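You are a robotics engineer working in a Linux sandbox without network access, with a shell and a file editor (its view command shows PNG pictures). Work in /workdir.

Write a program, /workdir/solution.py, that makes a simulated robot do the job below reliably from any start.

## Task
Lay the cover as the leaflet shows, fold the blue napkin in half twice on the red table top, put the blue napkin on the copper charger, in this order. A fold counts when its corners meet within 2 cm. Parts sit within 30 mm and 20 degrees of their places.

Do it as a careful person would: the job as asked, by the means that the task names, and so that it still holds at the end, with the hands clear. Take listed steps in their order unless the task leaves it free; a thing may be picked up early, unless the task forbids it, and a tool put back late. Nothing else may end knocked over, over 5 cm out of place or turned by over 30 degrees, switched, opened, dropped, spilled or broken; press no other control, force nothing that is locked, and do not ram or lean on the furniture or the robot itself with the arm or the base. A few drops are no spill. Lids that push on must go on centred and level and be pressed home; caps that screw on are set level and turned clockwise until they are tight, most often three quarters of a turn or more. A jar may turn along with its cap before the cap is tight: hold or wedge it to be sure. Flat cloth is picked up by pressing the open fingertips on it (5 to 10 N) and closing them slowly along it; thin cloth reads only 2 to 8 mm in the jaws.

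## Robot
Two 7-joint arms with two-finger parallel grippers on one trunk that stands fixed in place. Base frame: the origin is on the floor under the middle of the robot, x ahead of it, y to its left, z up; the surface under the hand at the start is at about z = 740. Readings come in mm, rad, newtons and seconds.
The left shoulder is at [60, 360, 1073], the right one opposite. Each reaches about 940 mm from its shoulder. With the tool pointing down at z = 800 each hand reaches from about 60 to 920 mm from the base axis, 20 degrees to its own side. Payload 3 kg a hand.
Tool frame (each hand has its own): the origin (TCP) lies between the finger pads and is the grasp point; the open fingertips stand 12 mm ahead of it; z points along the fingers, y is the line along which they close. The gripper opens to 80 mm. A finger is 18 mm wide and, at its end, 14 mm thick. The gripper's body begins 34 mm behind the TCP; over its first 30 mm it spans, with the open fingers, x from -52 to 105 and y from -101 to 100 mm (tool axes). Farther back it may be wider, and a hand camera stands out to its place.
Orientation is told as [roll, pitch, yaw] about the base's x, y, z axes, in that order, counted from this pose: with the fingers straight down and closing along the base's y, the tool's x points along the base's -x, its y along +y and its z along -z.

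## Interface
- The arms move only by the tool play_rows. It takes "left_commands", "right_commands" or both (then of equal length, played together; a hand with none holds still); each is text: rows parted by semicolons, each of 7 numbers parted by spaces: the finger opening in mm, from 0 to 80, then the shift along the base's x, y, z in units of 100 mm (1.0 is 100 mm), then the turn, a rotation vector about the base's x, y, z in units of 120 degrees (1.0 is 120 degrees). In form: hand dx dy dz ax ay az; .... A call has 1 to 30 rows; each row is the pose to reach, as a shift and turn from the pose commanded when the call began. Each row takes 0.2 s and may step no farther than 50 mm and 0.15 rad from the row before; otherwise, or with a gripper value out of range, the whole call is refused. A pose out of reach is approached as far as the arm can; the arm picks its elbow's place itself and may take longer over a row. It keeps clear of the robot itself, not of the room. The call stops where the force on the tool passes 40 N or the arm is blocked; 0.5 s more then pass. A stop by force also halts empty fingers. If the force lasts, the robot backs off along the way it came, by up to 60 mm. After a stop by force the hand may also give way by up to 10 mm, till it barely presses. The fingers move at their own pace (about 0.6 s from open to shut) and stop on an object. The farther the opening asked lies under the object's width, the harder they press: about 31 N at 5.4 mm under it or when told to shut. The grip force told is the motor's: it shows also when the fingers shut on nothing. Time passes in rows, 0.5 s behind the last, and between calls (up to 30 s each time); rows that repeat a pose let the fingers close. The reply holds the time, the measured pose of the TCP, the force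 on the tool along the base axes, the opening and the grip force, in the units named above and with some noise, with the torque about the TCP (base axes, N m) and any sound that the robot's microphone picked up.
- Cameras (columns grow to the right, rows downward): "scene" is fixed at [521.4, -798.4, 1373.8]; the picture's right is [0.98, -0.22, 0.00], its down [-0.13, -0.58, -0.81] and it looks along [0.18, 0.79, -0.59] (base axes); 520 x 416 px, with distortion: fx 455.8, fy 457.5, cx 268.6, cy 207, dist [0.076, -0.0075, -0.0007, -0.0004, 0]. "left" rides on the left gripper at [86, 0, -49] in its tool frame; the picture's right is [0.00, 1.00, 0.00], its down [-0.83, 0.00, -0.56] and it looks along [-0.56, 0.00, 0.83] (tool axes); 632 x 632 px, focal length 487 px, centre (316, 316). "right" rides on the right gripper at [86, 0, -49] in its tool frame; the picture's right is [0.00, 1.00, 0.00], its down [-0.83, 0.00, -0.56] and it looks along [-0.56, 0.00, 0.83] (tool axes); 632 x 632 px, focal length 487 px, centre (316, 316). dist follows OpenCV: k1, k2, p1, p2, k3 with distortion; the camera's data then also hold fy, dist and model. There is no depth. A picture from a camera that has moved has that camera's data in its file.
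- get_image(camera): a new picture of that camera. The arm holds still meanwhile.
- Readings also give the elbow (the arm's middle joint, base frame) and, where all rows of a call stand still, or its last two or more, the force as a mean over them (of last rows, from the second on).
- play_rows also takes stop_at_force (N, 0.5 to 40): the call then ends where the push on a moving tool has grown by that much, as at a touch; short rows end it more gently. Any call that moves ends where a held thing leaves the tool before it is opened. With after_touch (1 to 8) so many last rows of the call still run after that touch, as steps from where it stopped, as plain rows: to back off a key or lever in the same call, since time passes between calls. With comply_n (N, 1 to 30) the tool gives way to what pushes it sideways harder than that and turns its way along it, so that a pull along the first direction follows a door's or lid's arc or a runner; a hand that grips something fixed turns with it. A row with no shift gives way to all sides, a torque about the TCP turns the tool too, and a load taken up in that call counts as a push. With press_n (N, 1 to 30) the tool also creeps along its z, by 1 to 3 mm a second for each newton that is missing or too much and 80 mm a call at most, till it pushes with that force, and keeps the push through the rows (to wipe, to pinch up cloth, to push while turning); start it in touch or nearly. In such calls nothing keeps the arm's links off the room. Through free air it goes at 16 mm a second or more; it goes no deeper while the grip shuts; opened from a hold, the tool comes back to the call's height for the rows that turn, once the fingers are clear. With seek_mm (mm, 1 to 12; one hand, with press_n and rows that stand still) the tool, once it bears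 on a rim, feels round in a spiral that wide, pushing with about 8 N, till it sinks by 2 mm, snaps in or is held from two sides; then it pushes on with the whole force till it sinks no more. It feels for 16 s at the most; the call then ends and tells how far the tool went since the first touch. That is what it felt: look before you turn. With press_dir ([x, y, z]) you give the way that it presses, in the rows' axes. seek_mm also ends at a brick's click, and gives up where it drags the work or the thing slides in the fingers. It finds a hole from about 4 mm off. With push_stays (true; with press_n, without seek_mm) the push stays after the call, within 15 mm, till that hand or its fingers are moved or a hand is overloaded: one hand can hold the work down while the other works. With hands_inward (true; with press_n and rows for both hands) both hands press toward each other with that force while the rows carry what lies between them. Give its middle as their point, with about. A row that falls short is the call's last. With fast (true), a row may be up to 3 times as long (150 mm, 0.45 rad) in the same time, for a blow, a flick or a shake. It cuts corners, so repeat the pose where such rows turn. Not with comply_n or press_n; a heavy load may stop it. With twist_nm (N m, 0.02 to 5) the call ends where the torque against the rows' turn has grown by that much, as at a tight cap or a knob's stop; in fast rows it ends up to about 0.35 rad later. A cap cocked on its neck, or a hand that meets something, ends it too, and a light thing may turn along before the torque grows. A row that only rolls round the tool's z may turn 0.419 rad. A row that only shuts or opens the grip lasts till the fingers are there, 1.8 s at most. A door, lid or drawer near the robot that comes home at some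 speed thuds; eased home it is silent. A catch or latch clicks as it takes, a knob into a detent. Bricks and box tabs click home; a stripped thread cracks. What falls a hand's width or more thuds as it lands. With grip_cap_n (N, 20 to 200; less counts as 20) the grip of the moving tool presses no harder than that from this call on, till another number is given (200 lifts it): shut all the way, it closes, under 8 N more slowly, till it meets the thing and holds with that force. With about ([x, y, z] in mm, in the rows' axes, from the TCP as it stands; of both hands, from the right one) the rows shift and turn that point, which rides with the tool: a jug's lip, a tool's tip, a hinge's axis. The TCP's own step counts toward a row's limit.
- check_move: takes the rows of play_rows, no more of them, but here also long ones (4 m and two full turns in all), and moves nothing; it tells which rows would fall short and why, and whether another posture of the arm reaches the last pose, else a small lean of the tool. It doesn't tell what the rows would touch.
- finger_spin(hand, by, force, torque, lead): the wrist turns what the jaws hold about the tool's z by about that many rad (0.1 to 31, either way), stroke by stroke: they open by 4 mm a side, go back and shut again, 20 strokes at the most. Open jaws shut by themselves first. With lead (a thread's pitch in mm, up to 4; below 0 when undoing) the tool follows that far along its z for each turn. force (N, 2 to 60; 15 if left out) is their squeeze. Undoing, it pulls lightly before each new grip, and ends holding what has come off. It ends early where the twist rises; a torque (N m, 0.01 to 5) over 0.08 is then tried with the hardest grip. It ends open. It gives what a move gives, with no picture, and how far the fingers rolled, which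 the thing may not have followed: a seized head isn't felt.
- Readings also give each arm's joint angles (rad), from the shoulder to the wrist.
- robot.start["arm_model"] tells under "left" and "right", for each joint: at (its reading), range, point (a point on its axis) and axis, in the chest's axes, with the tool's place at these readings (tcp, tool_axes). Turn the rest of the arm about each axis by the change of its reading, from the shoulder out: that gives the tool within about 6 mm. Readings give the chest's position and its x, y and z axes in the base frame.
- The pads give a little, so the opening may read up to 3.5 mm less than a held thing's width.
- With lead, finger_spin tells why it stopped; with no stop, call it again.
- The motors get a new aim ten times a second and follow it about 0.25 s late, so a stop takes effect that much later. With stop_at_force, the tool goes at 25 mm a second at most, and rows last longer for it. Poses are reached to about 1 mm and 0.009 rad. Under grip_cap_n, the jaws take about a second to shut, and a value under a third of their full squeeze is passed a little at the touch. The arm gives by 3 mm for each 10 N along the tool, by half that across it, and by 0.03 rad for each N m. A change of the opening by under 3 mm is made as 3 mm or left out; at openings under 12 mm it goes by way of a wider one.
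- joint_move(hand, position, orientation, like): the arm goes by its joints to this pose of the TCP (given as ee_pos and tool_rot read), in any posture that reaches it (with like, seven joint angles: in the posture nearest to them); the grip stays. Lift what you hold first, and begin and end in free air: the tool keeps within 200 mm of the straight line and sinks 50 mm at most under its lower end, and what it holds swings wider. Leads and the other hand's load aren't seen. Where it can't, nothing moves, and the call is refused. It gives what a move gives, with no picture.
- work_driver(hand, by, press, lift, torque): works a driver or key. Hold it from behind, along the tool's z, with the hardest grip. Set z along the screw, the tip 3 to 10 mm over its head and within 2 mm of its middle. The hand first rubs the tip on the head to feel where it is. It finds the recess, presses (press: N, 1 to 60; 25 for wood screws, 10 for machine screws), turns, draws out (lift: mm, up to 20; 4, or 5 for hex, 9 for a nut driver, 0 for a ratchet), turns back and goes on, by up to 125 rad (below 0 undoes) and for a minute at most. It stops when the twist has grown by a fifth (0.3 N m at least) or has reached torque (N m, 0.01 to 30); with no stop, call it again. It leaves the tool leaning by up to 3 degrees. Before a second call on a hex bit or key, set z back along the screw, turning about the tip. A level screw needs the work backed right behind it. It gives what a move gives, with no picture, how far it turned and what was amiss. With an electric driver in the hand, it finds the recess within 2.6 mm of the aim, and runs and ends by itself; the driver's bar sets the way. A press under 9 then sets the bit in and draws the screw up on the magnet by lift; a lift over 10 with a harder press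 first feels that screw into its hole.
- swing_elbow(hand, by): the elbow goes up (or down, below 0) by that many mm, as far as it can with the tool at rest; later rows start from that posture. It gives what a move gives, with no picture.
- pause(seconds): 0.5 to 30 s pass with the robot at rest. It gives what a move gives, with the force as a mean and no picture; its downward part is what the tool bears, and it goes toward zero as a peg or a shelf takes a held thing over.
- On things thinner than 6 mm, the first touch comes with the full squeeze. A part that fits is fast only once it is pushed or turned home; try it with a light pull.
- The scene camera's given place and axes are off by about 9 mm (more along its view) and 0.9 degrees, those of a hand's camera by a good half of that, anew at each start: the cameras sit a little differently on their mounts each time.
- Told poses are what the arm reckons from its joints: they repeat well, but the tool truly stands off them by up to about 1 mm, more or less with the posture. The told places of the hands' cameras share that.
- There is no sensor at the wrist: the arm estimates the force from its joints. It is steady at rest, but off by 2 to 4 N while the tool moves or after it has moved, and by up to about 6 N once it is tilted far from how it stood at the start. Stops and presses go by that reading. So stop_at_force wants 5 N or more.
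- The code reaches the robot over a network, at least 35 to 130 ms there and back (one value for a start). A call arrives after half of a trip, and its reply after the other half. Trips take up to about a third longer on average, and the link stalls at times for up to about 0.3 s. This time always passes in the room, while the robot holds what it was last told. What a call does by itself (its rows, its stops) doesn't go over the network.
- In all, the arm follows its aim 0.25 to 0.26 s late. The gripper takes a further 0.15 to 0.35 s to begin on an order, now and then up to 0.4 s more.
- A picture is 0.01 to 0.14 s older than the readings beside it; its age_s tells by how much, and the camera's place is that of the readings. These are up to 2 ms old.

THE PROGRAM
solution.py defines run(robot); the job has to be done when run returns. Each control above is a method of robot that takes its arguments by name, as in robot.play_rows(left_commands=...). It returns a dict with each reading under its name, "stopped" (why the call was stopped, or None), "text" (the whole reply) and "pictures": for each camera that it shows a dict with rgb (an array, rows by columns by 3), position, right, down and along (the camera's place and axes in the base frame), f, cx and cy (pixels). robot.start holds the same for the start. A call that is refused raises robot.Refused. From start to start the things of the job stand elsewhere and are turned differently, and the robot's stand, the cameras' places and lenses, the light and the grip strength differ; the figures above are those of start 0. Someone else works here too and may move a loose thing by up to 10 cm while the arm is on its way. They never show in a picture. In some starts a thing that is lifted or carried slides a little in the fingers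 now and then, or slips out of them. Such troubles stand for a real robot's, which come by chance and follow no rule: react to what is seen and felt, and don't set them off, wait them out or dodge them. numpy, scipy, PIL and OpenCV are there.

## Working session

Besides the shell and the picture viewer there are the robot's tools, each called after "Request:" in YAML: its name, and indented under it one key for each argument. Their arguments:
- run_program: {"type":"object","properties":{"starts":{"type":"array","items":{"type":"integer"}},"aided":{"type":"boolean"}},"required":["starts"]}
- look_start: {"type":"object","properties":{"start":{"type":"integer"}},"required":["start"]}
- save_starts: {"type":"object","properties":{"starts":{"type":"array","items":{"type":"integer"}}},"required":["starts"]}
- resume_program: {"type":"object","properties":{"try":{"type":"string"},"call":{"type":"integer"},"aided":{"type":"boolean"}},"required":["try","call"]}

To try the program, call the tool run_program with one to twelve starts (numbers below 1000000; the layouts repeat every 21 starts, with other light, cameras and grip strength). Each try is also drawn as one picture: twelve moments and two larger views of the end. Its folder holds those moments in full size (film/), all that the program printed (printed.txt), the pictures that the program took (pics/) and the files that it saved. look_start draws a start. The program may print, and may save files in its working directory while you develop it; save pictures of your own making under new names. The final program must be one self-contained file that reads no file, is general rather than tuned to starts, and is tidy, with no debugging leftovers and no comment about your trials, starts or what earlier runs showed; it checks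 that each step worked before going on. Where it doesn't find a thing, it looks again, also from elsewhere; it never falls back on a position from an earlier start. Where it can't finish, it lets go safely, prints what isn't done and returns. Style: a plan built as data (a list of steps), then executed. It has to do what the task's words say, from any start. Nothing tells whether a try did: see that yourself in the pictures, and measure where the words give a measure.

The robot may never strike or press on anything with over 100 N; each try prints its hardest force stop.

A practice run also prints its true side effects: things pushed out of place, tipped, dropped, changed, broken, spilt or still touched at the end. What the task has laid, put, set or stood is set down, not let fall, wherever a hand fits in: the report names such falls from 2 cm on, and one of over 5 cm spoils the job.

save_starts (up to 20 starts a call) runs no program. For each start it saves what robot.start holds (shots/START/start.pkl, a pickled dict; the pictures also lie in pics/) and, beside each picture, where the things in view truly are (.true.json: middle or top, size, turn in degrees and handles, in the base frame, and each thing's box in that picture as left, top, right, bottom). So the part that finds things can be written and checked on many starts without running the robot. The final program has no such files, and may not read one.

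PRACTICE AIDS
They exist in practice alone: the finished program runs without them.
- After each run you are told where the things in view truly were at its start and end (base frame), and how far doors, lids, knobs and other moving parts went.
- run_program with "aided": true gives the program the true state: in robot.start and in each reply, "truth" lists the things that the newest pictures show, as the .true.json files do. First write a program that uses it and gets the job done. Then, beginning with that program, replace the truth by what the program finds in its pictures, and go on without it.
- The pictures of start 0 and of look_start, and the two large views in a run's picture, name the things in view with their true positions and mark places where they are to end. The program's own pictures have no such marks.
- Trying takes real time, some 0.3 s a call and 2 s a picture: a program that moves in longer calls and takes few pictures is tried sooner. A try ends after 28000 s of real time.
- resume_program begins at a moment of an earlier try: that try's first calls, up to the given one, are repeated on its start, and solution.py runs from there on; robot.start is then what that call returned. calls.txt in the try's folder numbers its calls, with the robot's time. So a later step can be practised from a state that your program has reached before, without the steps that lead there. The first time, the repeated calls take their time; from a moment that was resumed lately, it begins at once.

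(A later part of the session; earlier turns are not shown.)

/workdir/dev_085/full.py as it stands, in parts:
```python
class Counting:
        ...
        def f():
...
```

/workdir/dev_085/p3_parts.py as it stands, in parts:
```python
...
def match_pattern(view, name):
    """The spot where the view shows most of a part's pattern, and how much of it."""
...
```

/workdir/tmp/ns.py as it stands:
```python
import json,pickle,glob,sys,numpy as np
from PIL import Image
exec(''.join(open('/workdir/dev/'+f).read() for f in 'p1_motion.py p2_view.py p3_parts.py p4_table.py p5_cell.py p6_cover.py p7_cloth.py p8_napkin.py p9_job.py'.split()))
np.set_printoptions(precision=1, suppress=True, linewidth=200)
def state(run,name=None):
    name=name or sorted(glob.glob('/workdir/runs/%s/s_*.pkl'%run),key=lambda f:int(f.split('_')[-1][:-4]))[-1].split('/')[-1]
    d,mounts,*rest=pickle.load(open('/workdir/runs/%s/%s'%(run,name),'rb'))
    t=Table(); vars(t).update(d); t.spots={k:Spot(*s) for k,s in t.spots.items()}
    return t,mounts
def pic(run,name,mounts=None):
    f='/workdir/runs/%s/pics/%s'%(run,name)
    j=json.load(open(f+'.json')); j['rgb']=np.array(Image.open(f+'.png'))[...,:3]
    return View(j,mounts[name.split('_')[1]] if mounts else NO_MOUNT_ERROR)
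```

```bash
cd /workdir && cat dev/p4_table.py dev/p3_parts.py
```

```text
# ---------------------------------------------------------------- room on the table

MAP_LOW, MAP_HIGH, CELL = np.array([250.0, -900.0]), np.array([1300.0, 900.0]), 2.5
LEAFLET_HEIGHT, LEAFLET_LEAN = 275.0, 25.0
Grasp = namedtuple("Grasp", "cost pose opening")
Transfer = namedtuple("Transfer", "cost hand pick place goal")
Pull = namedtuple("Pull", "cost hand start end")
AWKWARD = 70.0      # the cost of a grasp that is better avoided


def dense(outline):
    return np.vstack([np.linspace(a, b, 1 + int(length(b - a) / 8), endpoint=False)
                      for a, b in zip(outline, np.roll(outline, -1, axis=0))])


@functools.lru_cache(maxsize=None)
def gripper_points(opening):
    """Points on the undersides of the fingers and of the hand, in the tool's frame."""
    def slab(xs, ys, z):
        return [(x, y, z) for x in xs for y in ys]

    fingers = []
    for z, thick in ((TIP, 14), (-4, 16), (-20, 23)):
        for side in (-1, 1):
            fingers += slab((-9, 0, 9), side * (opening / 2 + np.linspace(0, thick, 3)), z)
    body = slab(np.linspace(-32, 32, 5), np.linspace(-101, 101, 13), -34)
    body += slab((-52,), np.linspace(-40, 40, 5), -38)
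    body += slab(np.linspace(45, 105, 5), (-20, 0, 20), -34) + slab((105,), (-20, 0, 20), -70)
    body += slab((-52, 35), np.linspace(-101, 101, 7), -100)
    for z in (-160, -260):
        body += [(x, y, z) for x, y in circle((0, 0), 60, 12)]
    return np.array(fingers, float), np.array(body, float)


def cells_of(xy):
    cells = np.rint((np.asarray(xy)[..., :2] - MAP_LOW) / CELL).astype(int)
    return np.clip(cells, 0, ((MAP_HIGH - MAP_LOW) / CELL).astype(int) - 1)


def grown(mask, margin):
    return morph(mask, cv2.MORPH_DILATE, 2 * round(margin / CELL) + 1)


class Table:
    """What the pictures have shown of the table: bare top, leaflet, napkin, charger and parts."""

    def __init__(self):
        size = ((MAP_HIGH - MAP_LOW) / CELL).astype(int)
        self.points = MAP_LOW + CELL * np.moveaxis(np.indices(size), 0, 2)
        self.seen, self.bare, self.cloth = (np.zeros(size, bool) for _ in range(3))
        self.charger = None
        self.spots = {}
        self.ahead = 0.0
        self.edge = None

    def note(self, view):
        pixels = view.project(with_z(self.points, TABLE_Z)).astype(np.float32)
        near = np.linalg.norm(self.points - view.at[:2], axis=2) < 1.6 * (view.at[2] - TABLE_Z)
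        seen = view.clear(pixels) & near

        def drawn(mask):
            return cv2.remap(mask.astype(np.uint8), pixels, None, cv2.INTER_NEAREST) > 0

        bare = morph(drawn(~view.off_table()) & seen, cv2.MORPH_OPEN, 3)
        self.cloth |= morph(drawn(cloth_mask(view)) & seen & ~self.bare, cv2.MORPH_OPEN, 9)
        self.cloth &= ~bare
        self.bare |= bare
        self.seen |= seen

    def note_cloth(self, outline):
        self.cloth = self.footprint(self.base(outline))

    def find_edge(self, views):
        """The near edge of the top, from cameras that stand over the top and so see none of its side."""
        points = [np.zeros((0, 2))]
        for view in views:
            chart = Chart(view, TABLE_Z)
            bare = morph(chart.mask(~view.off_table()), cv2.MORPH_OPEN, 7)
            first, columns = bare.argmax(axis=0), np.arange(bare.shape[1])
            points.append(chart.points[first, columns][(first >= 8) & chart.seen[first - 8, columns]])
        ahead, left = (np.vstack(points) - self.charger - (1.5, 0.0)).T
        if (ahead < 0).sum() < 200:
            return False
        fit = optimize.least_squares(lambda e: ahead - e[0] - e[1] * left, [np.median(ahead[ahead < 0]), 0.0],
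                                     loss="cauchy", f_scale=1.5)
        self.edge, self.ahead = fit.x[0], -math.degrees(math.atan(fit.x[1]))
        return (np.abs(fit.fun) < 3).sum() > 200

    def move_charger(self, xy):
        self.edge, self.charger = self.edge and -self.local(xy)[0], xy

    def from_charger(self, ahead, left):
        return placed([ahead, left], Spot(self.charger, self.ahead))

    def base(self, points):
        """Base coordinates of points given as mm in from the near edge and mm left of the charger's middle."""
        return placed(np.asarray(points) + (self.edge, 0.0), Spot(self.charger, self.ahead))

    def local(self, xy):
        return placed(np.asarray(xy) - self.charger, Spot(0.0, -self.ahead)) - (self.edge, 0.0)

    def on_top(self, xy, inset):
        """Whether points lie that far inside the part of the top that was seen."""
        top = np.zeros(self.bare.shape, np.uint8)
        cv2.fillConvexPoly(top, cv2.convexHull(cv2.findNonZero(morph(self.bare, cv2.MORPH_OPEN, 9).view(np.uint8))), 1)
        return CELL * ndimage.distance_transform_edt(top)[tuple(np.moveaxis(cells_of(xy), -1, 0))] >= inset

    def footprint(self, outline):
        mask = np.zeros(self.bare.shape, np.uint8)
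        cv2.fillPoly(mask, [cells_of(outline)[:, ::-1].astype(np.int32)], 1)
        return mask > 0

    def fixtures(self, margin, cloth_height):
        """Heights above the top of the leaflet, the charger and the napkin."""
        behind = self.points[..., 0] > self.charger[0] + CHARGER_RADIUS + 40
        unknown = ~self.bare & behind
        for name, spot in self.spots.items():
            unknown &= ~grown(self.footprint(placed(PARTS[name].outline, spot)), 5)
        leaflet = grown(morph(unknown, cv2.MORPH_OPEN, 25), margin + 2)
        depth = CELL * np.cumsum(leaflet, axis=0)
        heights = np.minimum(depth / math.tan(math.radians(LEAFLET_LEAN)), LEAFLET_HEIGHT)
        return np.maximum.reduce([heights, self.charger_height(self.points, margin),
                                  cloth_height * grown(self.cloth, margin)])

    def charger_height(self, xy, margin=0.0):
        return np.interp(np.linalg.norm(xy - self.charger, axis=-1),
                         [100 - margin, 112 - margin, 135 - margin, CHARGER_RADIUS + margin], [5, 10, 15, 15], right=0)

    def with_parts(self, heights, spots, margin):
        for name, spot in spots.items():
            heights = np.maximum(heights, PARTS[name].height * grown(
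                self.footprint(placed(PARTS[name].outline, spot)), margin))
        return heights

    def heights(self, margin, without=(), cloth_height=60.0):
        others = {n: s for n, s in self.spots.items() if n not in without}
        return self.with_parts(self.fixtures(margin, cloth_height), others, margin)


def headroom(heights, points):
    """How far the lowest of these points stays above what stands under it."""
    return float((points[:, 2] - TABLE_Z - heights[tuple(cells_of(points).T)]).min())


def carried(points, p):
    return p[:3] + points @ tool_axes(p).T


def hand_fits(heights, p, opening):
    fingers, body = gripper_points(opening)
    return headroom(heights, carried(fingers, p)) > -1.0 and headroom(heights, carried(body, p)) > 2.5


def hand_points(opening):
    return np.vstack(gripper_points(opening))


def path_headroom(heights, points, poses):
    """The least headroom of points of the tool along a path through these poses."""
    steps = [np.linspace(a, b, 2 + int(max(length((b - a)[:3]) / 12, np.abs(b - a)[3:].max() / 5)))
             for a, b in zip(poses, poses[1:])]
    return min(headroom(heights, carried(points, p)) for p in np.vstack([poses[0], *steps]))


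class Planner:
    """Chooses how a part gets from where it is to its place."""

    MARGINS = ((12.0, 0.0), (7.0, 12.0), (3.0, 40.0))       # mm kept from other things, and its cost
    PITCHES = (0, -10, 10, -15, -20, 20, -25, -30, 30, 38, 45)

    def __init__(self, table):
        self.table = table
        self.fixtures = [table.fixtures(margin, cloth_height=35.0) for margin, _ in self.MARGINS]

    def maps(self, spots, name):
        others = {n: s for n, s in spots.items() if n != name}
        return [self.table.with_parts(fixed, others, margin) for fixed, (margin, _) in zip(self.fixtures, self.MARGINS)]

    def holds(self, name, picking):
        """Ways to hold a part: (seat, turn of the hand on it, roll, cost). The seat tells how it sits in the
        fingers: their pitch, their place along it, how far they stay back from its middle, and its turn."""
        symmetry = PARTS[name].symmetry
        for pitch in self.PITCHES:
            if symmetry == 0:
                yield from (((pitch, 0, 0, 0), turn, 0, abs(pitch)) for turn in range(0, 360, 15))
                continue
            skews = (0, -15, 15, -28, 28) if picking else (0,)
            rolls = (0, -7, 7, -13, 13, -18, 18)[:1 if not picking else 3 if symmetry == 360 else 7]
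            for along, back in ((0, 0), (-18, 0), (12, 0)) if symmetry == 360 else ((0, 0), (0, 16)):
                for turn in range(0, 360, 180 if symmetry == 360 else 90):
                    seat = (pitch, along, back, turn % symmetry)
                    cost = abs(pitch) + abs(along) + 4 * back
                    yield from ((seat, turn + skew, roll, cost + 2.5 * abs(roll) + 2 * abs(skew))
                                for skew in skews for roll in rolls)

    def grasps(self, name, spot, hand, maps, picking):
        """The cheapest feasible grasp for each way the part can sit in the fingers."""
        part, best, support = PARTS[name], {}, self.table.charger_height(spot.xy)
        if length(spot.xy - shoulder(hand)[:2]) > 910:
            return best
        rooms = [i for i, heights in enumerate(maps)
                 if picking or headroom(heights, with_z(placed(dense(part.outline), spot), TABLE_Z)) >= 0]
        for seat, turn, roll, cost in sorted(self.holds(name, picking), key=lambda hold: hold[3]) if rooms else ():
            if seat in best and best[seat].cost < cost:
                continue
            p = unwound(hand, pose(placed([seat[1], 0], spot), part.grip_z + support, spot.yaw + turn, seat[0], roll))
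            p[:3] -= seat[2] * tool_axes(p)[:, 2]
            if not reachable(hand, raised(p, 3.0)):
                continue
            cost += 0.6 * max(0.0, stretch(hand, p) - 685) + 0.06 * abs(wrist_twist(hand, p) - 20)
            skew = abs(wrap(turn, 90)) if part.symmetry else 0
            span = part.width + (45 if part.symmetry == 90 else 18) * math.sin(math.radians(skew))
            for room in rooms:
                for slack, dear in ((26, 0), (14, 8)) if picking and not roll else ((14, 0),):
                    opening = min(80.0, span + slack)
                    fingers = carried(gripper_points(opening)[0], p)
                    floor = self.table.charger_height(fingers[:, :2], self.MARGINS[room][0]) if support else 0.0
                    q = raised(p, max(0.0, (TABLE_Z + floor + 1.2 - fingers[:, 2]).max()))
                    total = cost + dear + self.MARGINS[room][1]
                    if (seat not in best or total < best[seat].cost) and hand_fits(maps[room], q, opening):
                        best[seat] = Grasp(total, q, opening)
        return best

    def picks(self, name, spots):
        maps = self.maps(spots, name)
        return {hand: self.grasps(name, spots[name], hand, maps, True) for hand in HANDS}

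    def direct(self, name, picks, goal, maps):
        """The cheapest single pick and place, or None."""
        options = []
        for hand in HANDS:
            places = self.grasps(name, goal, hand, maps, False) if picks[hand] else {}
            options += [Transfer(picks[hand][s].cost + places[s].cost + 40, hand, picks[hand][s], places[s], goal)
                        for s in places if s in picks[hand]]
        return min(options, key=lambda t: t.cost, default=None)

    def free_spots(self, name, maps, start, goal):
        """Roomy spots on the top, those least out of the way first."""
        grid = self.table.points[::8, ::8].reshape(-1, 2)
        grid = grid[self.table.on_top(grid, 55) & (grid[:, 0] < 880)]
        yaws = {0: (0,), 90: (start.yaw, goal.yaw), 360: goal.yaw + np.arange(-90, 61, 30)}
        spots = [Spot(xy, yaw) for xy in grid for yaw in yaws[PARTS[name].symmetry]
                 if length(xy - start.xy) > 40 and length(xy - goal.xy) > 60]
        outline = dense(PARTS[name].outline)
        spots = [s for s in spots if headroom(maps[0], with_z(placed(outline, s), TABLE_Z)) >= 0]
        inside = self.table.on_top(np.array([placed(outline, s) for s in spots]), 30).all(axis=1)
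        return sorted((s for s, ok in zip(spots, inside) if ok),
                      key=lambda s: length(s.xy - start.xy) + length(s.xy - goal.xy) + abs(s.xy[0] - 650))

    def by_way_of(self, name, spots, picks, goal, candidates, enough):
        """Pairs of transfers through the first few candidate spots that serve, the cheapest first."""
        maps, pairs = self.maps(spots, name), []
        for spot in candidates[:80]:
            first = self.direct(name, picks, spot, maps)
            second = first and self.direct(name, self.picks(name, {**spots, name: spot}), goal, maps)
            if second:
                pairs.append([first, second])
            if len(pairs) == enough:
                break
        return sorted(pairs, key=total_cost)

    def route(self, name, goal, spots):
        """One transfer, or two by way of a spot that both grasps can serve; None if there is no way."""
        maps, picks = self.maps(spots, name), self.picks(name, spots)
        givers = [hand for hand in HANDS if picks[hand]]
        takers = [hand for hand in HANDS if self.grasps(name, goal, hand, maps, False)]
        awkward = cheapest(picks) > (AWKWARD if length(spots[name].xy - goal.xy) > 60 else 1000.0)
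        pull = takers and awkward and PARTS[name].symmetry == 360 and self.pull(name, spots, maps)
        if pull or not givers or not takers:
            return pull or None
        single = self.direct(name, picks, goal, maps)
        options = [[single]] if single else []
        if single is None or single.cost > 120:
            between = [s for s in self.free_spots(name, maps, spots[name], goal)
                       if all(min(length(s.xy - shoulder(h)[:2]) for h in hands) < 785 for hands in (givers, takers))]
            options += self.by_way_of(name, spots, picks, goal, between, 6)
        return min(options, key=total_cost, default=None)

    def pull(self, name, spots, maps):
        """Cutlery that is hard to grasp where it lies is drawn nearer under the shut fingertips."""
        spot, outline = spots[name], dense(PARTS[name].outline)
        hand = min(HANDS, key=lambda h: length(spot.xy - shoulder(h)[:2]))
        inward = bearing(shoulder(hand)[:2] - spot.xy)
        for distance, swing in itertools.product((75, 60, 45, 100, 30), (0, -25, 25, -50, 50)):
            way = distance * heading(inward + swing)
            line = [Spot(spot.xy + share * way, spot.yaw) for share in np.linspace(0.3, 1, 5)]
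            if any(headroom(maps[2], with_z(placed(outline, s), TABLE_Z)) < 0 for s in line):
                continue
            for along, pitch, skew in itertools.product((-10, -40, 45, -65), (20, 30, 38), (0, -20, 20)):
                start = unwound(hand, pose(placed([along, 0], spot) - 3 * heading(inward), 0, inward + skew, pitch))
                start[:3] += (0, 0, TABLE_Z + 4) - tool_axes(start) @ (-9.0, 0.0, TIP)
                end = start + [*way, 0, 0, 0, 0]
                if all(reachable(hand, p) and hand_fits(maps[2], p, 0.0) for p in np.linspace(start, end, 5)):
                    cost = cheapest(self.picks(name, {**spots, name: line[-1]}))
                    if cost < cheapest(self.picks(name, spots)) - 25:
                        return [Pull(200.0, hand, start, end)]
                    break
        return None

    def next_move(self, name, goals, later):
        """(part, transfer) that brings this part nearer its place. Other parts go aside first where they
        are in its way, those already laid last of all, and so do later ones that it would shut in."""
        spots = self.table.spots
        later = [n for n in later if n in spots]
        legs = self.route(name, goals[name], spots)
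        if legs:
            for other in later:
                if not any(self.picks(other, {**spots, name: goals[name]}).values()):
                    transfer = self.set_aside(other, goals)
                    if transfer:
                        return other, transfer
            return name, legs[0]
        laid = [n for n in spots if n != name and n not in later]
        for away in [*zip(later), *itertools.combinations(later, 2), *zip(laid), *itertools.combinations(laid, 2)]:
            if self.route(name, goals[name], {n: s for n, s in spots.items() if n not in away}):
                for other in away:
                    transfer = self.set_aside(other, goals)
                    if transfer:
                        return other, transfer
        raise Trouble("no way to bring the %s to its place" % name)

    def set_aside(self, name, goals):
        """A transfer to a spot clear of the other parts and of their places, or None."""
        spots = self.table.spots
        maps, picks = self.maps(spots, name), self.picks(name, spots)
        givers = [hand for hand in HANDS if picks[hand]]
        gap = 135 if PARTS[name].height > 45 else 60
        wanted = np.vstack([placed(dense(PARTS[n].outline), s)
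                            for n, s in [*goals.items(), *spots.items()] if n != name])
        clear = [s for s in (self.free_spots(name, maps, spots[name], goals[name]) if givers else ())
                 if np.linalg.norm(wanted - s.xy, axis=1).min() > gap
                 and min(length(s.xy - shoulder(hand)[:2]) for hand in givers) < 790]
        transfers = (self.direct(name, picks, spot, maps) for spot in clear[:80])
        return min(itertools.islice(filter(None, transfers), 6), key=lambda t: t.cost, default=None)


def cheapest(picks):
    return min((grasp.cost for grasps in picks.values() for grasp in grasps.values()), default=math.inf)


def total_cost(transfers):
    return sum(transfer.cost for transfer in transfers)

# ---------------------------------------------------------------- the parts of the cover

Spot = namedtuple("Spot", "xy yaw")
Part = namedtuple("Part", "height width grip_z symmetry outline")
# A mark is a colour that a part shows (weight above 0) or lacks (below 0) at points of its own frame.
Mark = namedtuple("Mark", "colour points weight")
Pattern = namedtuple("Pattern", "z marks least")

HANDLE = [(-90, 3), (-83, 6.5), (-68, 7), (-40, 5.5), (0, 3.5), (14, 3.2)]
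FORK_PROFILE = np.array(HANDLE + [(23, 5), (35, 10.5), (48, 11), (90, 10)])
SPOON_PROFILE = np.array(HANDLE + [(31, 3.5), (36, 11), (46, 17), (60, 19.5), (74, 17), (84, 11), (89, 3)])
GLASS_TOP, GLASS_FOOT = (22.0, 808.0), (17.0, 740.0)       # radius, height


def both_sides(profile):
    return np.vstack([profile, profile[::-1] * [1, -1]])


def square(half):
    return half * np.array([[1.0, 1], [-1, 1], [-1, -1], [1, -1]])


PARTS = {
    "fork": Part(14, 7, 753.5, 360, both_sides(FORK_PROFILE)),
    "spoon": Part(15, 9, 753.5, 360, both_sides(SPOON_PROFILE)),
    "glass": Part(68, 42, 786.0, 0, circle((0, 0), 23, 16)),
    "favour box": Part(42, 45, 764.0, 90, square(23)),
    "tea light": Part(30, 48, 758.0, 0, circle((0, 0), 24, 16)),
}


def cutlery_pattern(profile, bowl):
    """Gold just inside the outline and none just outside it. Where a bowl has its flanks, only a spoon is gold."""
    stations = np.arange(-87, 88, 3.0)
    half = np.interp(stations, *profile.T)
    inner = both_sides(np.column_stack([stations, np.maximum(half - 3.0, 0.0)]))
    outer = np.vstack([np.column_stack([stations, half + 5.0]), list(itertools.product((-94, 94), (0.5, 2, 3, 4, 6)))])
    flanks = both_sides(np.array(list(itertools.product(range(52, 70, 2), (12.5, 15.5) if bowl else (15.5, 18)))))
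    marks = [Mark("gold", inner, 0.62), Mark("gold", flanks, 0.38)] if bowl else \
            [Mark("gold", inner, 1.0), Mark("gold", np.vstack([flanks, -flanks]), -0.8)]
    return Pattern(TABLE_Z + 7, [*marks, Mark("gold", both_sides(outer), -0.8)], 0.76)


def patterns():
    grid = np.moveaxis(np.mgrid[-30:31:2, -30:31:2], 0, 2).reshape(-1, 2).astype(float)
    radius, lid, arms = np.hypot(*grid.T), np.abs(grid).max(axis=1) <= 20, np.abs(grid).min(axis=1)
    return {
        "fork": cutlery_pattern(FORK_PROFILE, bowl=False),
        "spoon": cutlery_pattern(SPOON_PROFILE, bowl=True),
        "glass": Pattern(804.0, [Mark("cobalt", grid[radius <= 17], 1.0)], 0.82),
        "favour box": Pattern(780.0, [Mark("bluish", grid[lid & (arms <= 2) & (radius > 9)], 0.6),
                                      Mark("pale", grid[lid & (arms >= 6)], 0.4)], 0.78),
        "tea light": Pattern(769.5, [Mark("white", grid[radius <= 20], 1.0),
                                     Mark("white", grid[(radius >= 25.5) & (radius <= 29)], -1.0)], 0.78),
    }


PATTERNS = patterns()


def colour(view, name):
    """How surely each pixel shows that colour, from 0 to 1."""
    def above(values, level, softness=0.04):
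        return np.clip(0.5 + (values - level) / (2 * softness), 0, 1)

    def surroundings(values):
        return cv2.medianBlur(np.clip(160 + 200 * values, 0, 255).astype(np.uint8), 91) / 200 - 0.8

    def gold():
        round_green, round_blue = surroundings(green), surroundings(blue)
        on_copper = above(blue - round_blue, 0.06) * above(green - round_green, 0.02, 0.02)
        on_table = np.maximum(above(green, -0.24) * above(-blue, 0.0, 0.02) * bright, above(-blue, 0.21))
        return np.where(round_blue < -0.17, on_copper, on_table)

    green, blue = view.green, view.blue
    bright = above(view.light, 1.15 * np.median(view.light[~view.off_table()]), 8.0)
    return {
        "gold": gold,
        "pale": lambda: above(green, -0.32) * above(-blue, -0.02) * bright,
        "white": lambda: above(green, -0.15) * above(blue, -0.22, 0.02) * above(-blue, -0.07) * bright,
        "bluish": lambda: above(green, -0.12) * above(blue, 0.05),
        "cobalt": lambda: above(green, -0.12) * np.maximum(above(blue, 0.28), above(blue, 0.15) * (1 - bright)),
    }[name]()


def placed(points, spot):
    """Points of a part's own frame, where they lie on the table."""
    return spot.xy + np.asarray(points) @ np.array([heading(spot.yaw), heading(spot.yaw + 90)])


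def match_pattern(view, name):
    """The spot where the view shows most of a part's pattern, and how much of it."""
    marks, symmetry, chart = PATTERNS[name].marks, PARTS[name].symmetry, Chart(view, PATTERNS[name].z)
    layers = {c: chart.draw(colour(view, c)) * chart.seen for c in {mark.colour for mark in marks}}
    smooth = {c: cv2.GaussianBlur(layer, (0, 0), 1.4) for c, layer in layers.items()}
    reach = int(max(np.linalg.norm(mark.points, axis=1).max() for mark in marks) / 2) + 2
    best = (-math.inf, None)
    for yaw in np.arange(0, max(symmetry, 1), 10 if symmetry < 360 else 5):
        kernels = {c: np.zeros((2 * reach + 1,) * 2, np.float32) for c in layers}
        for mark in marks:
            cells = np.rint(placed(mark.points / 2, Spot(reach, yaw))).astype(int)
            np.add.at(kernels[mark.colour], tuple(cells.T), mark.weight / len(cells))
        score = sum(cv2.filter2D(smooth[c][::2, ::2], -1, kernels[c], borderType=cv2.BORDER_CONSTANT) for c in layers)
        cell = np.unravel_index(score.argmax(), score.shape)
        if score[cell] > best[0]:
            best = (score[cell], np.array([*(chart.origin + 2 * np.array(cell)), yaw]))

    def share(x, images):
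        return sum(m.weight * chart.value(images[m.colour], placed(m.points, Spot(x[:2], x[2]))).mean() for m in marks)

    simplex = best[1] + np.vstack([np.zeros(3), 2.0 * np.eye(3)])
    x = optimize.minimize(lambda x: -share(x, smooth), best[1], method="Nelder-Mead",
                          options={"initial_simplex": simplex, "xatol": 0.1, "fatol": 1e-3}).x
    spot = Spot(x[:2], wrap(x[2], symmetry) if symmetry else 0.0)
    in_view = chart.value(chart.seen, placed(np.vstack([mark.points for mark in marks]), spot)).mean() > 0.93
    return spot, share(x, layers) * in_view


def fit_glass(view, near):
    """The middle of an upright glass whose outline fits the blue patch near that point, or None."""
    chart = Chart(view, GLASS_TOP[1], near - 110, near + 110)
    body = morph(chart.mask((view.green > -0.27) & (view.blue > -0.07)), cv2.MORPH_OPEN, 5)
    outlines = [o for o in blobs(body, 800) if cv2.pointPolygonTest(o, (110, 110), False) > 0]
    if not outlines:
        return None
    points = chart.place(outlines[0])
    radii, heights = np.linspace(GLASS_TOP, GLASS_FOOT, 15).T
    shrink = (view.at[2] - GLASS_TOP[1]) / (view.at[2] - heights)

    def outside(centre):
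        middles = view.at[:2] + (centre - view.at[:2]) * shrink[:, None]
        return (np.linalg.norm(points[:, None] - middles, axis=2) - radii * shrink).min(axis=1)

    away = heading(bearing(near - view.at[:2]))
    fits = [optimize.least_squares(outside, near + d * away, loss="cauchy", f_scale=1.5) for d in (0, 15, 30)]
    fit = min(fits, key=lambda f: f.cost)
    return Spot(fit.x, 0.0) if (np.abs(fit.fun) < 3).sum() > 80 else None


def find_part(view, name):
    """Where the view shows a part, whole and the right way up, or None."""
    spot, share = match_pattern(view, name)
    if share < PATTERNS[name].least:
        return None
    if name == "glass":
        spot = fit_glass(view, spot.xy)
    if spot is None:
        return None
    outline = with_z(placed(PARTS[name].outline, spot), PATTERNS[name].z)
    return spot if view.clear(view.project(outline)).all() else None


def still_there(view, name, spot):
    """Whether a close view, which may show only some of a part, shows it at that spot."""
    points = np.linspace((-80, 0), (80, 0), 33) if PARTS[name].symmetry == 360 else circle((0, 0), 13, 12)
    sideways = np.linspace(-9, 9, 7)[:, None, None] * [0, 1]
    pixels = view.project(with_z(placed(points + sideways, spot), PATTERNS[name].z))
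    seen = view.clear(pixels).all(axis=0)
    covered = view.sample(view.off_table().astype(float), pixels).max(axis=0) > 0.5
    return seen.sum() < len(points) / 4 or covered[seen].mean() > 0.85


def cloth_mask(view):
    return (view.green > -0.06) & (view.green + view.blue > 0.08) & (view.blue > 0.0) & (view.blue < 0.33)
```

```bash
cd /workdir && diff dev_084/p3_parts.py dev/p3_parts.py; ls runs/086_start6007/pics | grep png | head -30 | tr '\n' ' '; cat > tmp/t1.py <<'E'
exec(open('/workdir/tmp/ns.py').read())
import os
for run in ('086_start6007','086_start6008','086_start6103'):
    t,m=state(run)
    names=sorted(f[:-4] for f in os.listdir('/workdir/runs/%s/pics'%run) if f.endswith('png') and 'scene' not in f)
    print(run)
    for n in names[14:32]:
        v=pic(run,n,m)
        print(n,[(k,np.rint([*s.xy,s.yaw]).astype(int).tolist(),round(float(sh),2)) for k in ('fork','spoon') for s,sh in [match_pattern(v,k)]])
E
python3 tmp/t1.py
```

```text
51c51
<         "glass": Pattern(804.0, [Mark("cobalt", grid[radius <= 17], 1.0)], 0.7),
---
>         "glass": Pattern(804.0, [Mark("cobalt", grid[radius <= 17], 1.0)], 0.82),
66a67,75
>     def surroundings(values):
>         return cv2.medianBlur(np.clip(160 + 200 * values, 0, 255).astype(np.uint8), 91) / 200 - 0.8
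> 
>     def gold():
>         round_green, round_blue = surroundings(green), surroundings(blue)
>         on_copper = above(blue - round_blue, 0.06) * above(green - round_green, 0.02, 0.02)
>         on_table = np.maximum(above(green, -0.24) * above(-blue, 0.0, 0.02) * bright, above(-blue, 0.21))
>         return np.where(round_blue < -0.17, on_copper, on_table)
> 
70c79
<         "gold": lambda: np.maximum(above(green, -0.24) * above(-blue, 0.0, 0.02) * bright, above(-blue, 0.21)),
---
>         "gold": gold,
74c83
<         "cobalt": lambda: above(green, -0.1) * above(blue, 0.28),
---
>         "cobalt": lambda: above(green, -0.12) * np.maximum(above(blue, 0.28), above(blue, 0.15) * (1 - bright)),
000_left.png 000_right.png 000_scene.png 001_right.png 004_right.png 007_right.png 009_right.png 011_right.png 014_right.png 016_right.png 020_left.png 022_left.png 024_left.png 027_left.png 029_left.png 032_left.png 034_left.png 038_right.png 041_right.png 043_right.png 048_left.png 052_right.png 056_left.png 059_left.png 072_left.png 076_right.png 080_left.png 083_left.png 086_left.png 097_left.png 086_start6007
032_left [('fork', [844, 246, -92], 0.96), ('spoon', [744, 290, -109], 0.97)]
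034_left [('fork', [840, 245, -91], 0.95), ('spoon', [740, 291, -109], 0.99)]
038_right [('fork', [945, -13, 84], 0.0), ('spoon', [922, -239, -96], 0.55)]
041_right [('fork', [926, -228, -88], 0.0), ('spoon', [924, -228, -97], 0.0)]
043_right [('fork', [412, -224, -15], 0.3), ('spoon', [437, -307, 176], 0.41)]
048_left [('fork', [444, 403, 93], 0.0), ('spoon', [743, 291, -111], 0.0)]
052_right [('fork', [446, -145, 93], 0.0), ('spoon', [925, -239, -94], 0.0)]
056_left [('fork', [843, 243, -91], 0.93), ('spoon', [742, 288, -110], 0.74)]
059_left [('fork', [840, 236, -91], 0.0), ('spoon', [861, 107, 177], 0.0)]
072_left [('fork', [632, 6, 0], 0.94), ('spoon', [731, 22, 15], 0.58)]
076_right [('fork', [633, 10, -2], 0.96), ('spoon', [631, 12, 1], 0.69)]
080_left [('fork', [747, 288, -106], 0.77), ('spoon', [744, 289, -109], 0.79)]
083_left [('fork', [746, 289, -106], 0.77), ('spoon', [744, 289, -109], 0.78)]
086_left [('fork', [738, 288, 79], 0.0), ('spoon', [738, 287, -110], 0.0)]
097_left [('fork', [621, 18, -170], 0.64), ('spoon', [724, 36, 1], 0.55)]
100_left [('fork', [624, 19, -170], 0.73), ('spoon', [723, 44, 15], 0.57)]
102_left [('fork', [624, 18, -171], 0.61), ('spoon', [627, 17, 4], 0.59)]
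105_left [('fork', [624, 18, -170], 0.73), ('spoon', [948, -25, 79], 0.0)]
086_start6008
032_left [('fork', [859, 299, -75], 0.97), ('spoon', [744, 293, -87], 0.99)]
035_left [('fork', [859, 297, -75], 0.94), ('spoon', [744, 293, -87], 0.99)]
039_right [('fork', [903, -408, 162], 0.34), ('spoon', [1047, -17, 96], 0.0)]
041_right [('fork', [610, -651, -6], 0.0), ('spoon', [659, -656, -7], 0.0)]
044_right [('fork', [448, -322, -92], 0.0), ('spoon', [445, -247, 99], 0.53)]
048_left [('fork', [448, 416, 96], 0.0), ('spoon', [445, 389, 99], 0.0)]
052_right [('fork', [445, -103, 94], 0.0), ('spoon', [816, 17, 89], 0.55)]
056_left [('fork', [861, 298, -75], 0.88), ('spoon', [746, 292, -87], 0.73)]
059_left [('fork', [861, 292, -75], 0.68), ('spoon', [859, 299, -80], 0.0)]
072_left [('fork', [632, 12, 0], 0.98), ('spoon', [631, 10, -3], 0.68)]
076_right [('fork', [631, 11, 0], 0.96), ('spoon', [628, 13, 3], 0.69)]
080_left [('fork', [748, 295, -83], 0.77), ('spoon', [746, 291, -86], 0.8)]
082_left [('fork', [747, 295, -83], 0.78), ('spoon', [745, 291, -86], 0.81)]
085_left [('fork', [745, 280, -83], 0.53), ('spoon', [742, 301, -87], 0.0)]
097_left [('fork', [903, -33, 77], 0.0), ('spoon', [650, 13, 0], 0.6)]
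099_left [('fork', [632, 19, 3], 0.78), ('spoon', [642, 17, 0], 0.7)]
102_left [('fork', [937, 185, 171], 0.0), ('spoon', [994, 116, 80], 0.0)]
104_left [('fork', [956, 194, -161], 0.0), ('spoon', [984, 229, -150], 0.0)]
086_start6103
032_left [('fork', [849, 287, -96], 0.98), ('spoon', [762, 248, -100], 0.99)]
034_left [('fork', [850, 285, -96], 0.98), ('spoon', [762, 247, -101], 1.0)]
038_right [('fork', [916, -140, 90], 0.25), ('spoon', [906, 15, -156], 0.0)]
041_right [('fork', [915, -160, -89], 0.0), ('spoon', [723, -655, -6], 0.0)]
043_right [('fork', [446, -320, -92], 0.0), ('spoon', [445, -280, -99], 0.57)]
047_left [('fork', [445, 406, 93], 0.0), ('spoon', [759, 244, -100], 0.0)]
051_right [('fork', [449, -129, 96], 0.0), ('spoon', [445, -101, 96], 0.0)]
053_right [('fork', [917, -10, -163], 0.0), ('spoon', [907, -20, 10], 0.0)]
056_right [('fork', [445, -27, -93], 0.0), ('spoon', [440, -63, 96], 0.49)]
058_right [('fork', [689, -482, 142], 0.32), ('spoon', [638, -435, -55], 0.5)]
062_left [('fork', [746, -211, -108], 0.0), ('spoon', [764, 247, -102], 0.0)]
067_right [('fork', [447, -111, 95], 0.0), ('spoon', [444, -73, 95], 0.0)]
071_left [('fork', [851, 285, -96], 0.94), ('spoon', [763, 247, -102], 0.79)]
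074_left [('fork', [849, 282, -96], 0.68), ('spoon', [905, 232, 176], 0.0)]
086_left [('fork', [630, 14, 0], 0.96), ('spoon', [447, -3, -100], 0.0)]
090_right [('fork', [632, 16, -1], 0.98), ('spoon', [443, -48, 95], 0.0)]
094_left [('fork', [765, 246, -97], 0.78), ('spoon', [763, 245, -100], 0.75)]
097_left [('fork', [765, 249, -97], 0.71), ('spoon', [762, 248, -101], 0.94)]
```

```bash
cd /workdir && ls -t tmp/*.py | head -20; ls runs/086_start6007/pics | sed -n 1,12p; ls runs | wc -l; cat dev/p2_view.py
```

```text
tmp/t1.py
tmp/e.py
tmp/kite.py
tmp/gl.py
tmp/at.py
tmp/x.py
tmp/cal3.py
tmp/cal.py
tmp/cal2.py
tmp/show.py
tmp/t4.py
tmp/t3.py
tmp/t2.py
tmp/folds.py
tmp/crop.py
tmp/ns.py
tmp/ch.py
tmp/pl2.py
tmp/pl.py
tmp/cmp2.py
000_left.json
000_left.png
000_right.json
000_right.png
000_scene.json
000_scene.png
001_right.json
001_right.png
004_right.json
004_right.png
007_right.json
007_right.png
181

# ---------------------------------------------------------------- pictures

CHARGER_RADIUS, CHARGER_RIM_Z, CHARGER_WELL_Z = 150.0, 754.5, 745.0
NO_MOUNT_ERROR = np.zeros(6)


class View:
    """A hand camera's picture, with the correction found for that camera's mount."""

    def __init__(self, picture, mount=NO_MOUNT_ERROR):
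        self.told_at = np.array(picture["position"], float)
        told = np.array([picture["right"], picture["down"], picture["along"]], float).T
        self.told_axes = Rotation.from_matrix(told).as_matrix()
        self.f, self.centre = picture["f"], np.array([picture["cx"], picture["cy"]]) - 0.5
        self.rgb = cv2.GaussianBlur(picture["rgb"].astype(np.float32), (0, 0), 0.8)
        red, green, blue = np.moveaxis(self.rgb + 4.0, 2, 0)
        self.green = np.log(green / red)        # the table is far below 0, white is 0
        self.blue = np.log(blue / green)        # gold is below 0, blue things above
        self.light = self.rgb.mean(axis=2)
        self.shape = self.light.shape
        self.remount(mount)

    def remount(self, mount):
        self.at = self.told_at + self.told_axes @ mount[:3]
        self.axes = self.told_axes @ Rotation.from_rotvec(mount[3:], degrees=True).as_matrix()
        return self

    def project(self, points):
        local = (np.asarray(points, float) - self.at) @ self.axes
        return self.centre + self.f * local[..., :2] / np.maximum(local[..., 2:], 1.0)

    def rays(self, pixels):
        flat = (np.asarray(pixels, float) - self.centre) / self.f
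        return np.concatenate([flat, np.ones_like(flat[..., :1])], axis=-1) @ self.axes.T

    def ground(self, pixels, z):
        """Where these pixels' rays meet the level plane at that height."""
        rays = self.rays(pixels)
        return self.at[:2] + rays[..., :2] * (z - self.at[2]) / np.minimum(rays[..., 2:], -0.02)

    def clear(self, pixels, margin=4):
        """Whether pixels lie in the picture and off the two corners that the open fingers fill."""
        height, width = self.shape
        u, v = pixels[..., 0], pixels[..., 1]
        inside = (u >= margin) & (u < width - margin) & (v >= margin) & (v < height - margin)
        return inside & ((v < 0.70 * height) | (np.abs(u - width / 2) < 0.23 * width))

    def sample(self, image, pixels):
        return ndimage.map_coordinates(image, [pixels[..., 1], pixels[..., 0]], order=1, mode="nearest")

    def off_table(self):
        return (self.green > -0.26) | (self.blue < -0.14) | (self.blue > 0.12)

    def copper(self):
        return (self.blue < -0.17) & (self.green > -0.55) & (self.green < 0.0)


def with_z(xy, z):
    xy = np.asarray(xy, float)
    return np.concatenate([xy, np.full_like(xy[..., :1], z)], axis=-1)


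def circle(centre, radius, count=24):
    angles = np.linspace(0, 2 * math.pi, count, endpoint=False)
    return np.asarray(centre)[:2] + radius * np.stack([np.cos(angles), np.sin(angles)], axis=1)


def blobs(mask, least):
    """Outlines of a mask's connected parts of at least that many pixels, the largest first."""
    outlines, _ = cv2.findContours(mask.astype(np.uint8), cv2.RETR_EXTERNAL, cv2.CHAIN_APPROX_NONE)
    outlines = [o[:, 0] for o in outlines if cv2.contourArea(o) >= least]
    return sorted(outlines, key=cv2.contourArea, reverse=True)


def morph(mask, operation, size):
    kernel = cv2.getStructuringElement(cv2.MORPH_ELLIPSE, (size, size))
    return cv2.morphologyEx(mask.astype(np.uint8), operation, kernel) > 0


def find_charger(view):
    """The charger's middle and pixels on its rim, or None."""
    for outline in blobs(morph(view.copper(), cv2.MORPH_OPEN, 5), 8000)[:2]:
        points = view.ground(outline[view.clear(outline)], CHARGER_RIM_Z)
        if len(points) < 200:
            continue
        inside = view.ground(outline.mean(axis=0), CHARGER_RIM_Z)
        fit = optimize.least_squares(lambda c: np.linalg.norm(points - c, axis=1) - CHARGER_RADIUS,
                                     inside, loss="cauchy", f_scale=4.0)
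        rim = rim_pixels(view, fit.x)
        if len(rim) >= 50 and np.median(np.abs(fit.fun)) < 6.0:
            return fit.x, rim
    return None


def rim_pixels(view, centre):
    """Sub-pixel points where the copper gives way to the table, sought along radii."""
    radii = np.arange(CHARGER_RADIUS - 14, CHARGER_RADIUS + 18, 0.25)
    spokes = view.project(with_z(np.stack([circle(centre, r, 180) for r in radii], axis=1), CHARGER_RIM_Z))
    spokes = spokes[view.clear(spokes).all(axis=1)]
    greens, found = view.rgb[..., 1], []
    metal = view.off_table() & (greens > np.median(greens[~view.off_table()]))      # the rim's shadow is darker
    for spoke, green, covered in zip(spokes, view.sample(greens, spokes), view.sample(metal.astype(float), spokes)):
        if covered[:8].min() < 0.5 or covered[-24:].max() > 0.5:
            continue
        last = np.flatnonzero(covered > 0.5)[-1]
        near = np.arange(max(last - 12, 1), last + 12)
        found.append(spoke[near[np.argmax(green[near - 1] - green[near + 1])]])
    return np.array(found).reshape(-1, 2)


def fit_mount(sightings, centre):
    """The mount error that makes several views of the rim agree; also the rim's middle and misfit."""
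    prior = np.array([5.0, 5.0, 5.0, 0.5, 0.5, 0.5])

    def misfit(x):
        errors = [np.linalg.norm(view.remount(x[:6]).ground(rim, CHARGER_RIM_Z) - x[6:], axis=1) - CHARGER_RADIUS
                  for view, rim in sightings]
        return np.concatenate(errors + [2.0 * x[:6] / prior])

    fit = optimize.least_squares(misfit, np.concatenate([NO_MOUNT_ERROR, centre]), loss="soft_l1", f_scale=1.0)
    return fit.x[:6], fit.x[6:], float(np.median(np.abs(fit.fun[:-6])))


class Chart:
    """A view redrawn from straight above on a level plane, a pixel to the mm: rows x, columns y."""

    def __init__(self, view, z, low=None, high=None):
        if low is None:
            height, width = view.shape
            seen = view.ground([[0, 0], [width, 0], [0, height], [width, height]], z)
            low = np.maximum(seen.min(axis=0), (330, -800))
            high = np.minimum(seen.max(axis=0), (1060, 800))
        self.view, self.z, self.origin = view, z, np.floor(low)
        size = np.maximum(np.ceil(high) - self.origin, 80).astype(int)
        self.points = self.origin + np.moveaxis(np.indices(size), 0, 2)
        self.pixels = view.project(with_z(self.points, z)).astype(np.float32)
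        steep = np.linalg.norm(self.points - view.at[:2], axis=2) < 1.9 * (view.at[2] - z)
        self.seen = view.clear(self.pixels) & steep

    def draw(self, image):
        return cv2.remap(image.astype(np.float32), self.pixels, None, cv2.INTER_LINEAR,
                         borderMode=cv2.BORDER_REPLICATE)

    def mask(self, mask):
        return (self.draw(mask) > 0.5) & self.seen

    def place(self, outline):
        """Base coordinates of an outline's (column, row) points."""
        return self.origin + np.asarray(outline, float)[..., ::-1]

    def value(self, image, xy):
        where = np.moveaxis(np.asarray(xy, float) - self.origin, -1, 0)
        return ndimage.map_coordinates(np.asarray(image, np.float32), where, order=1, mode="constant")
```

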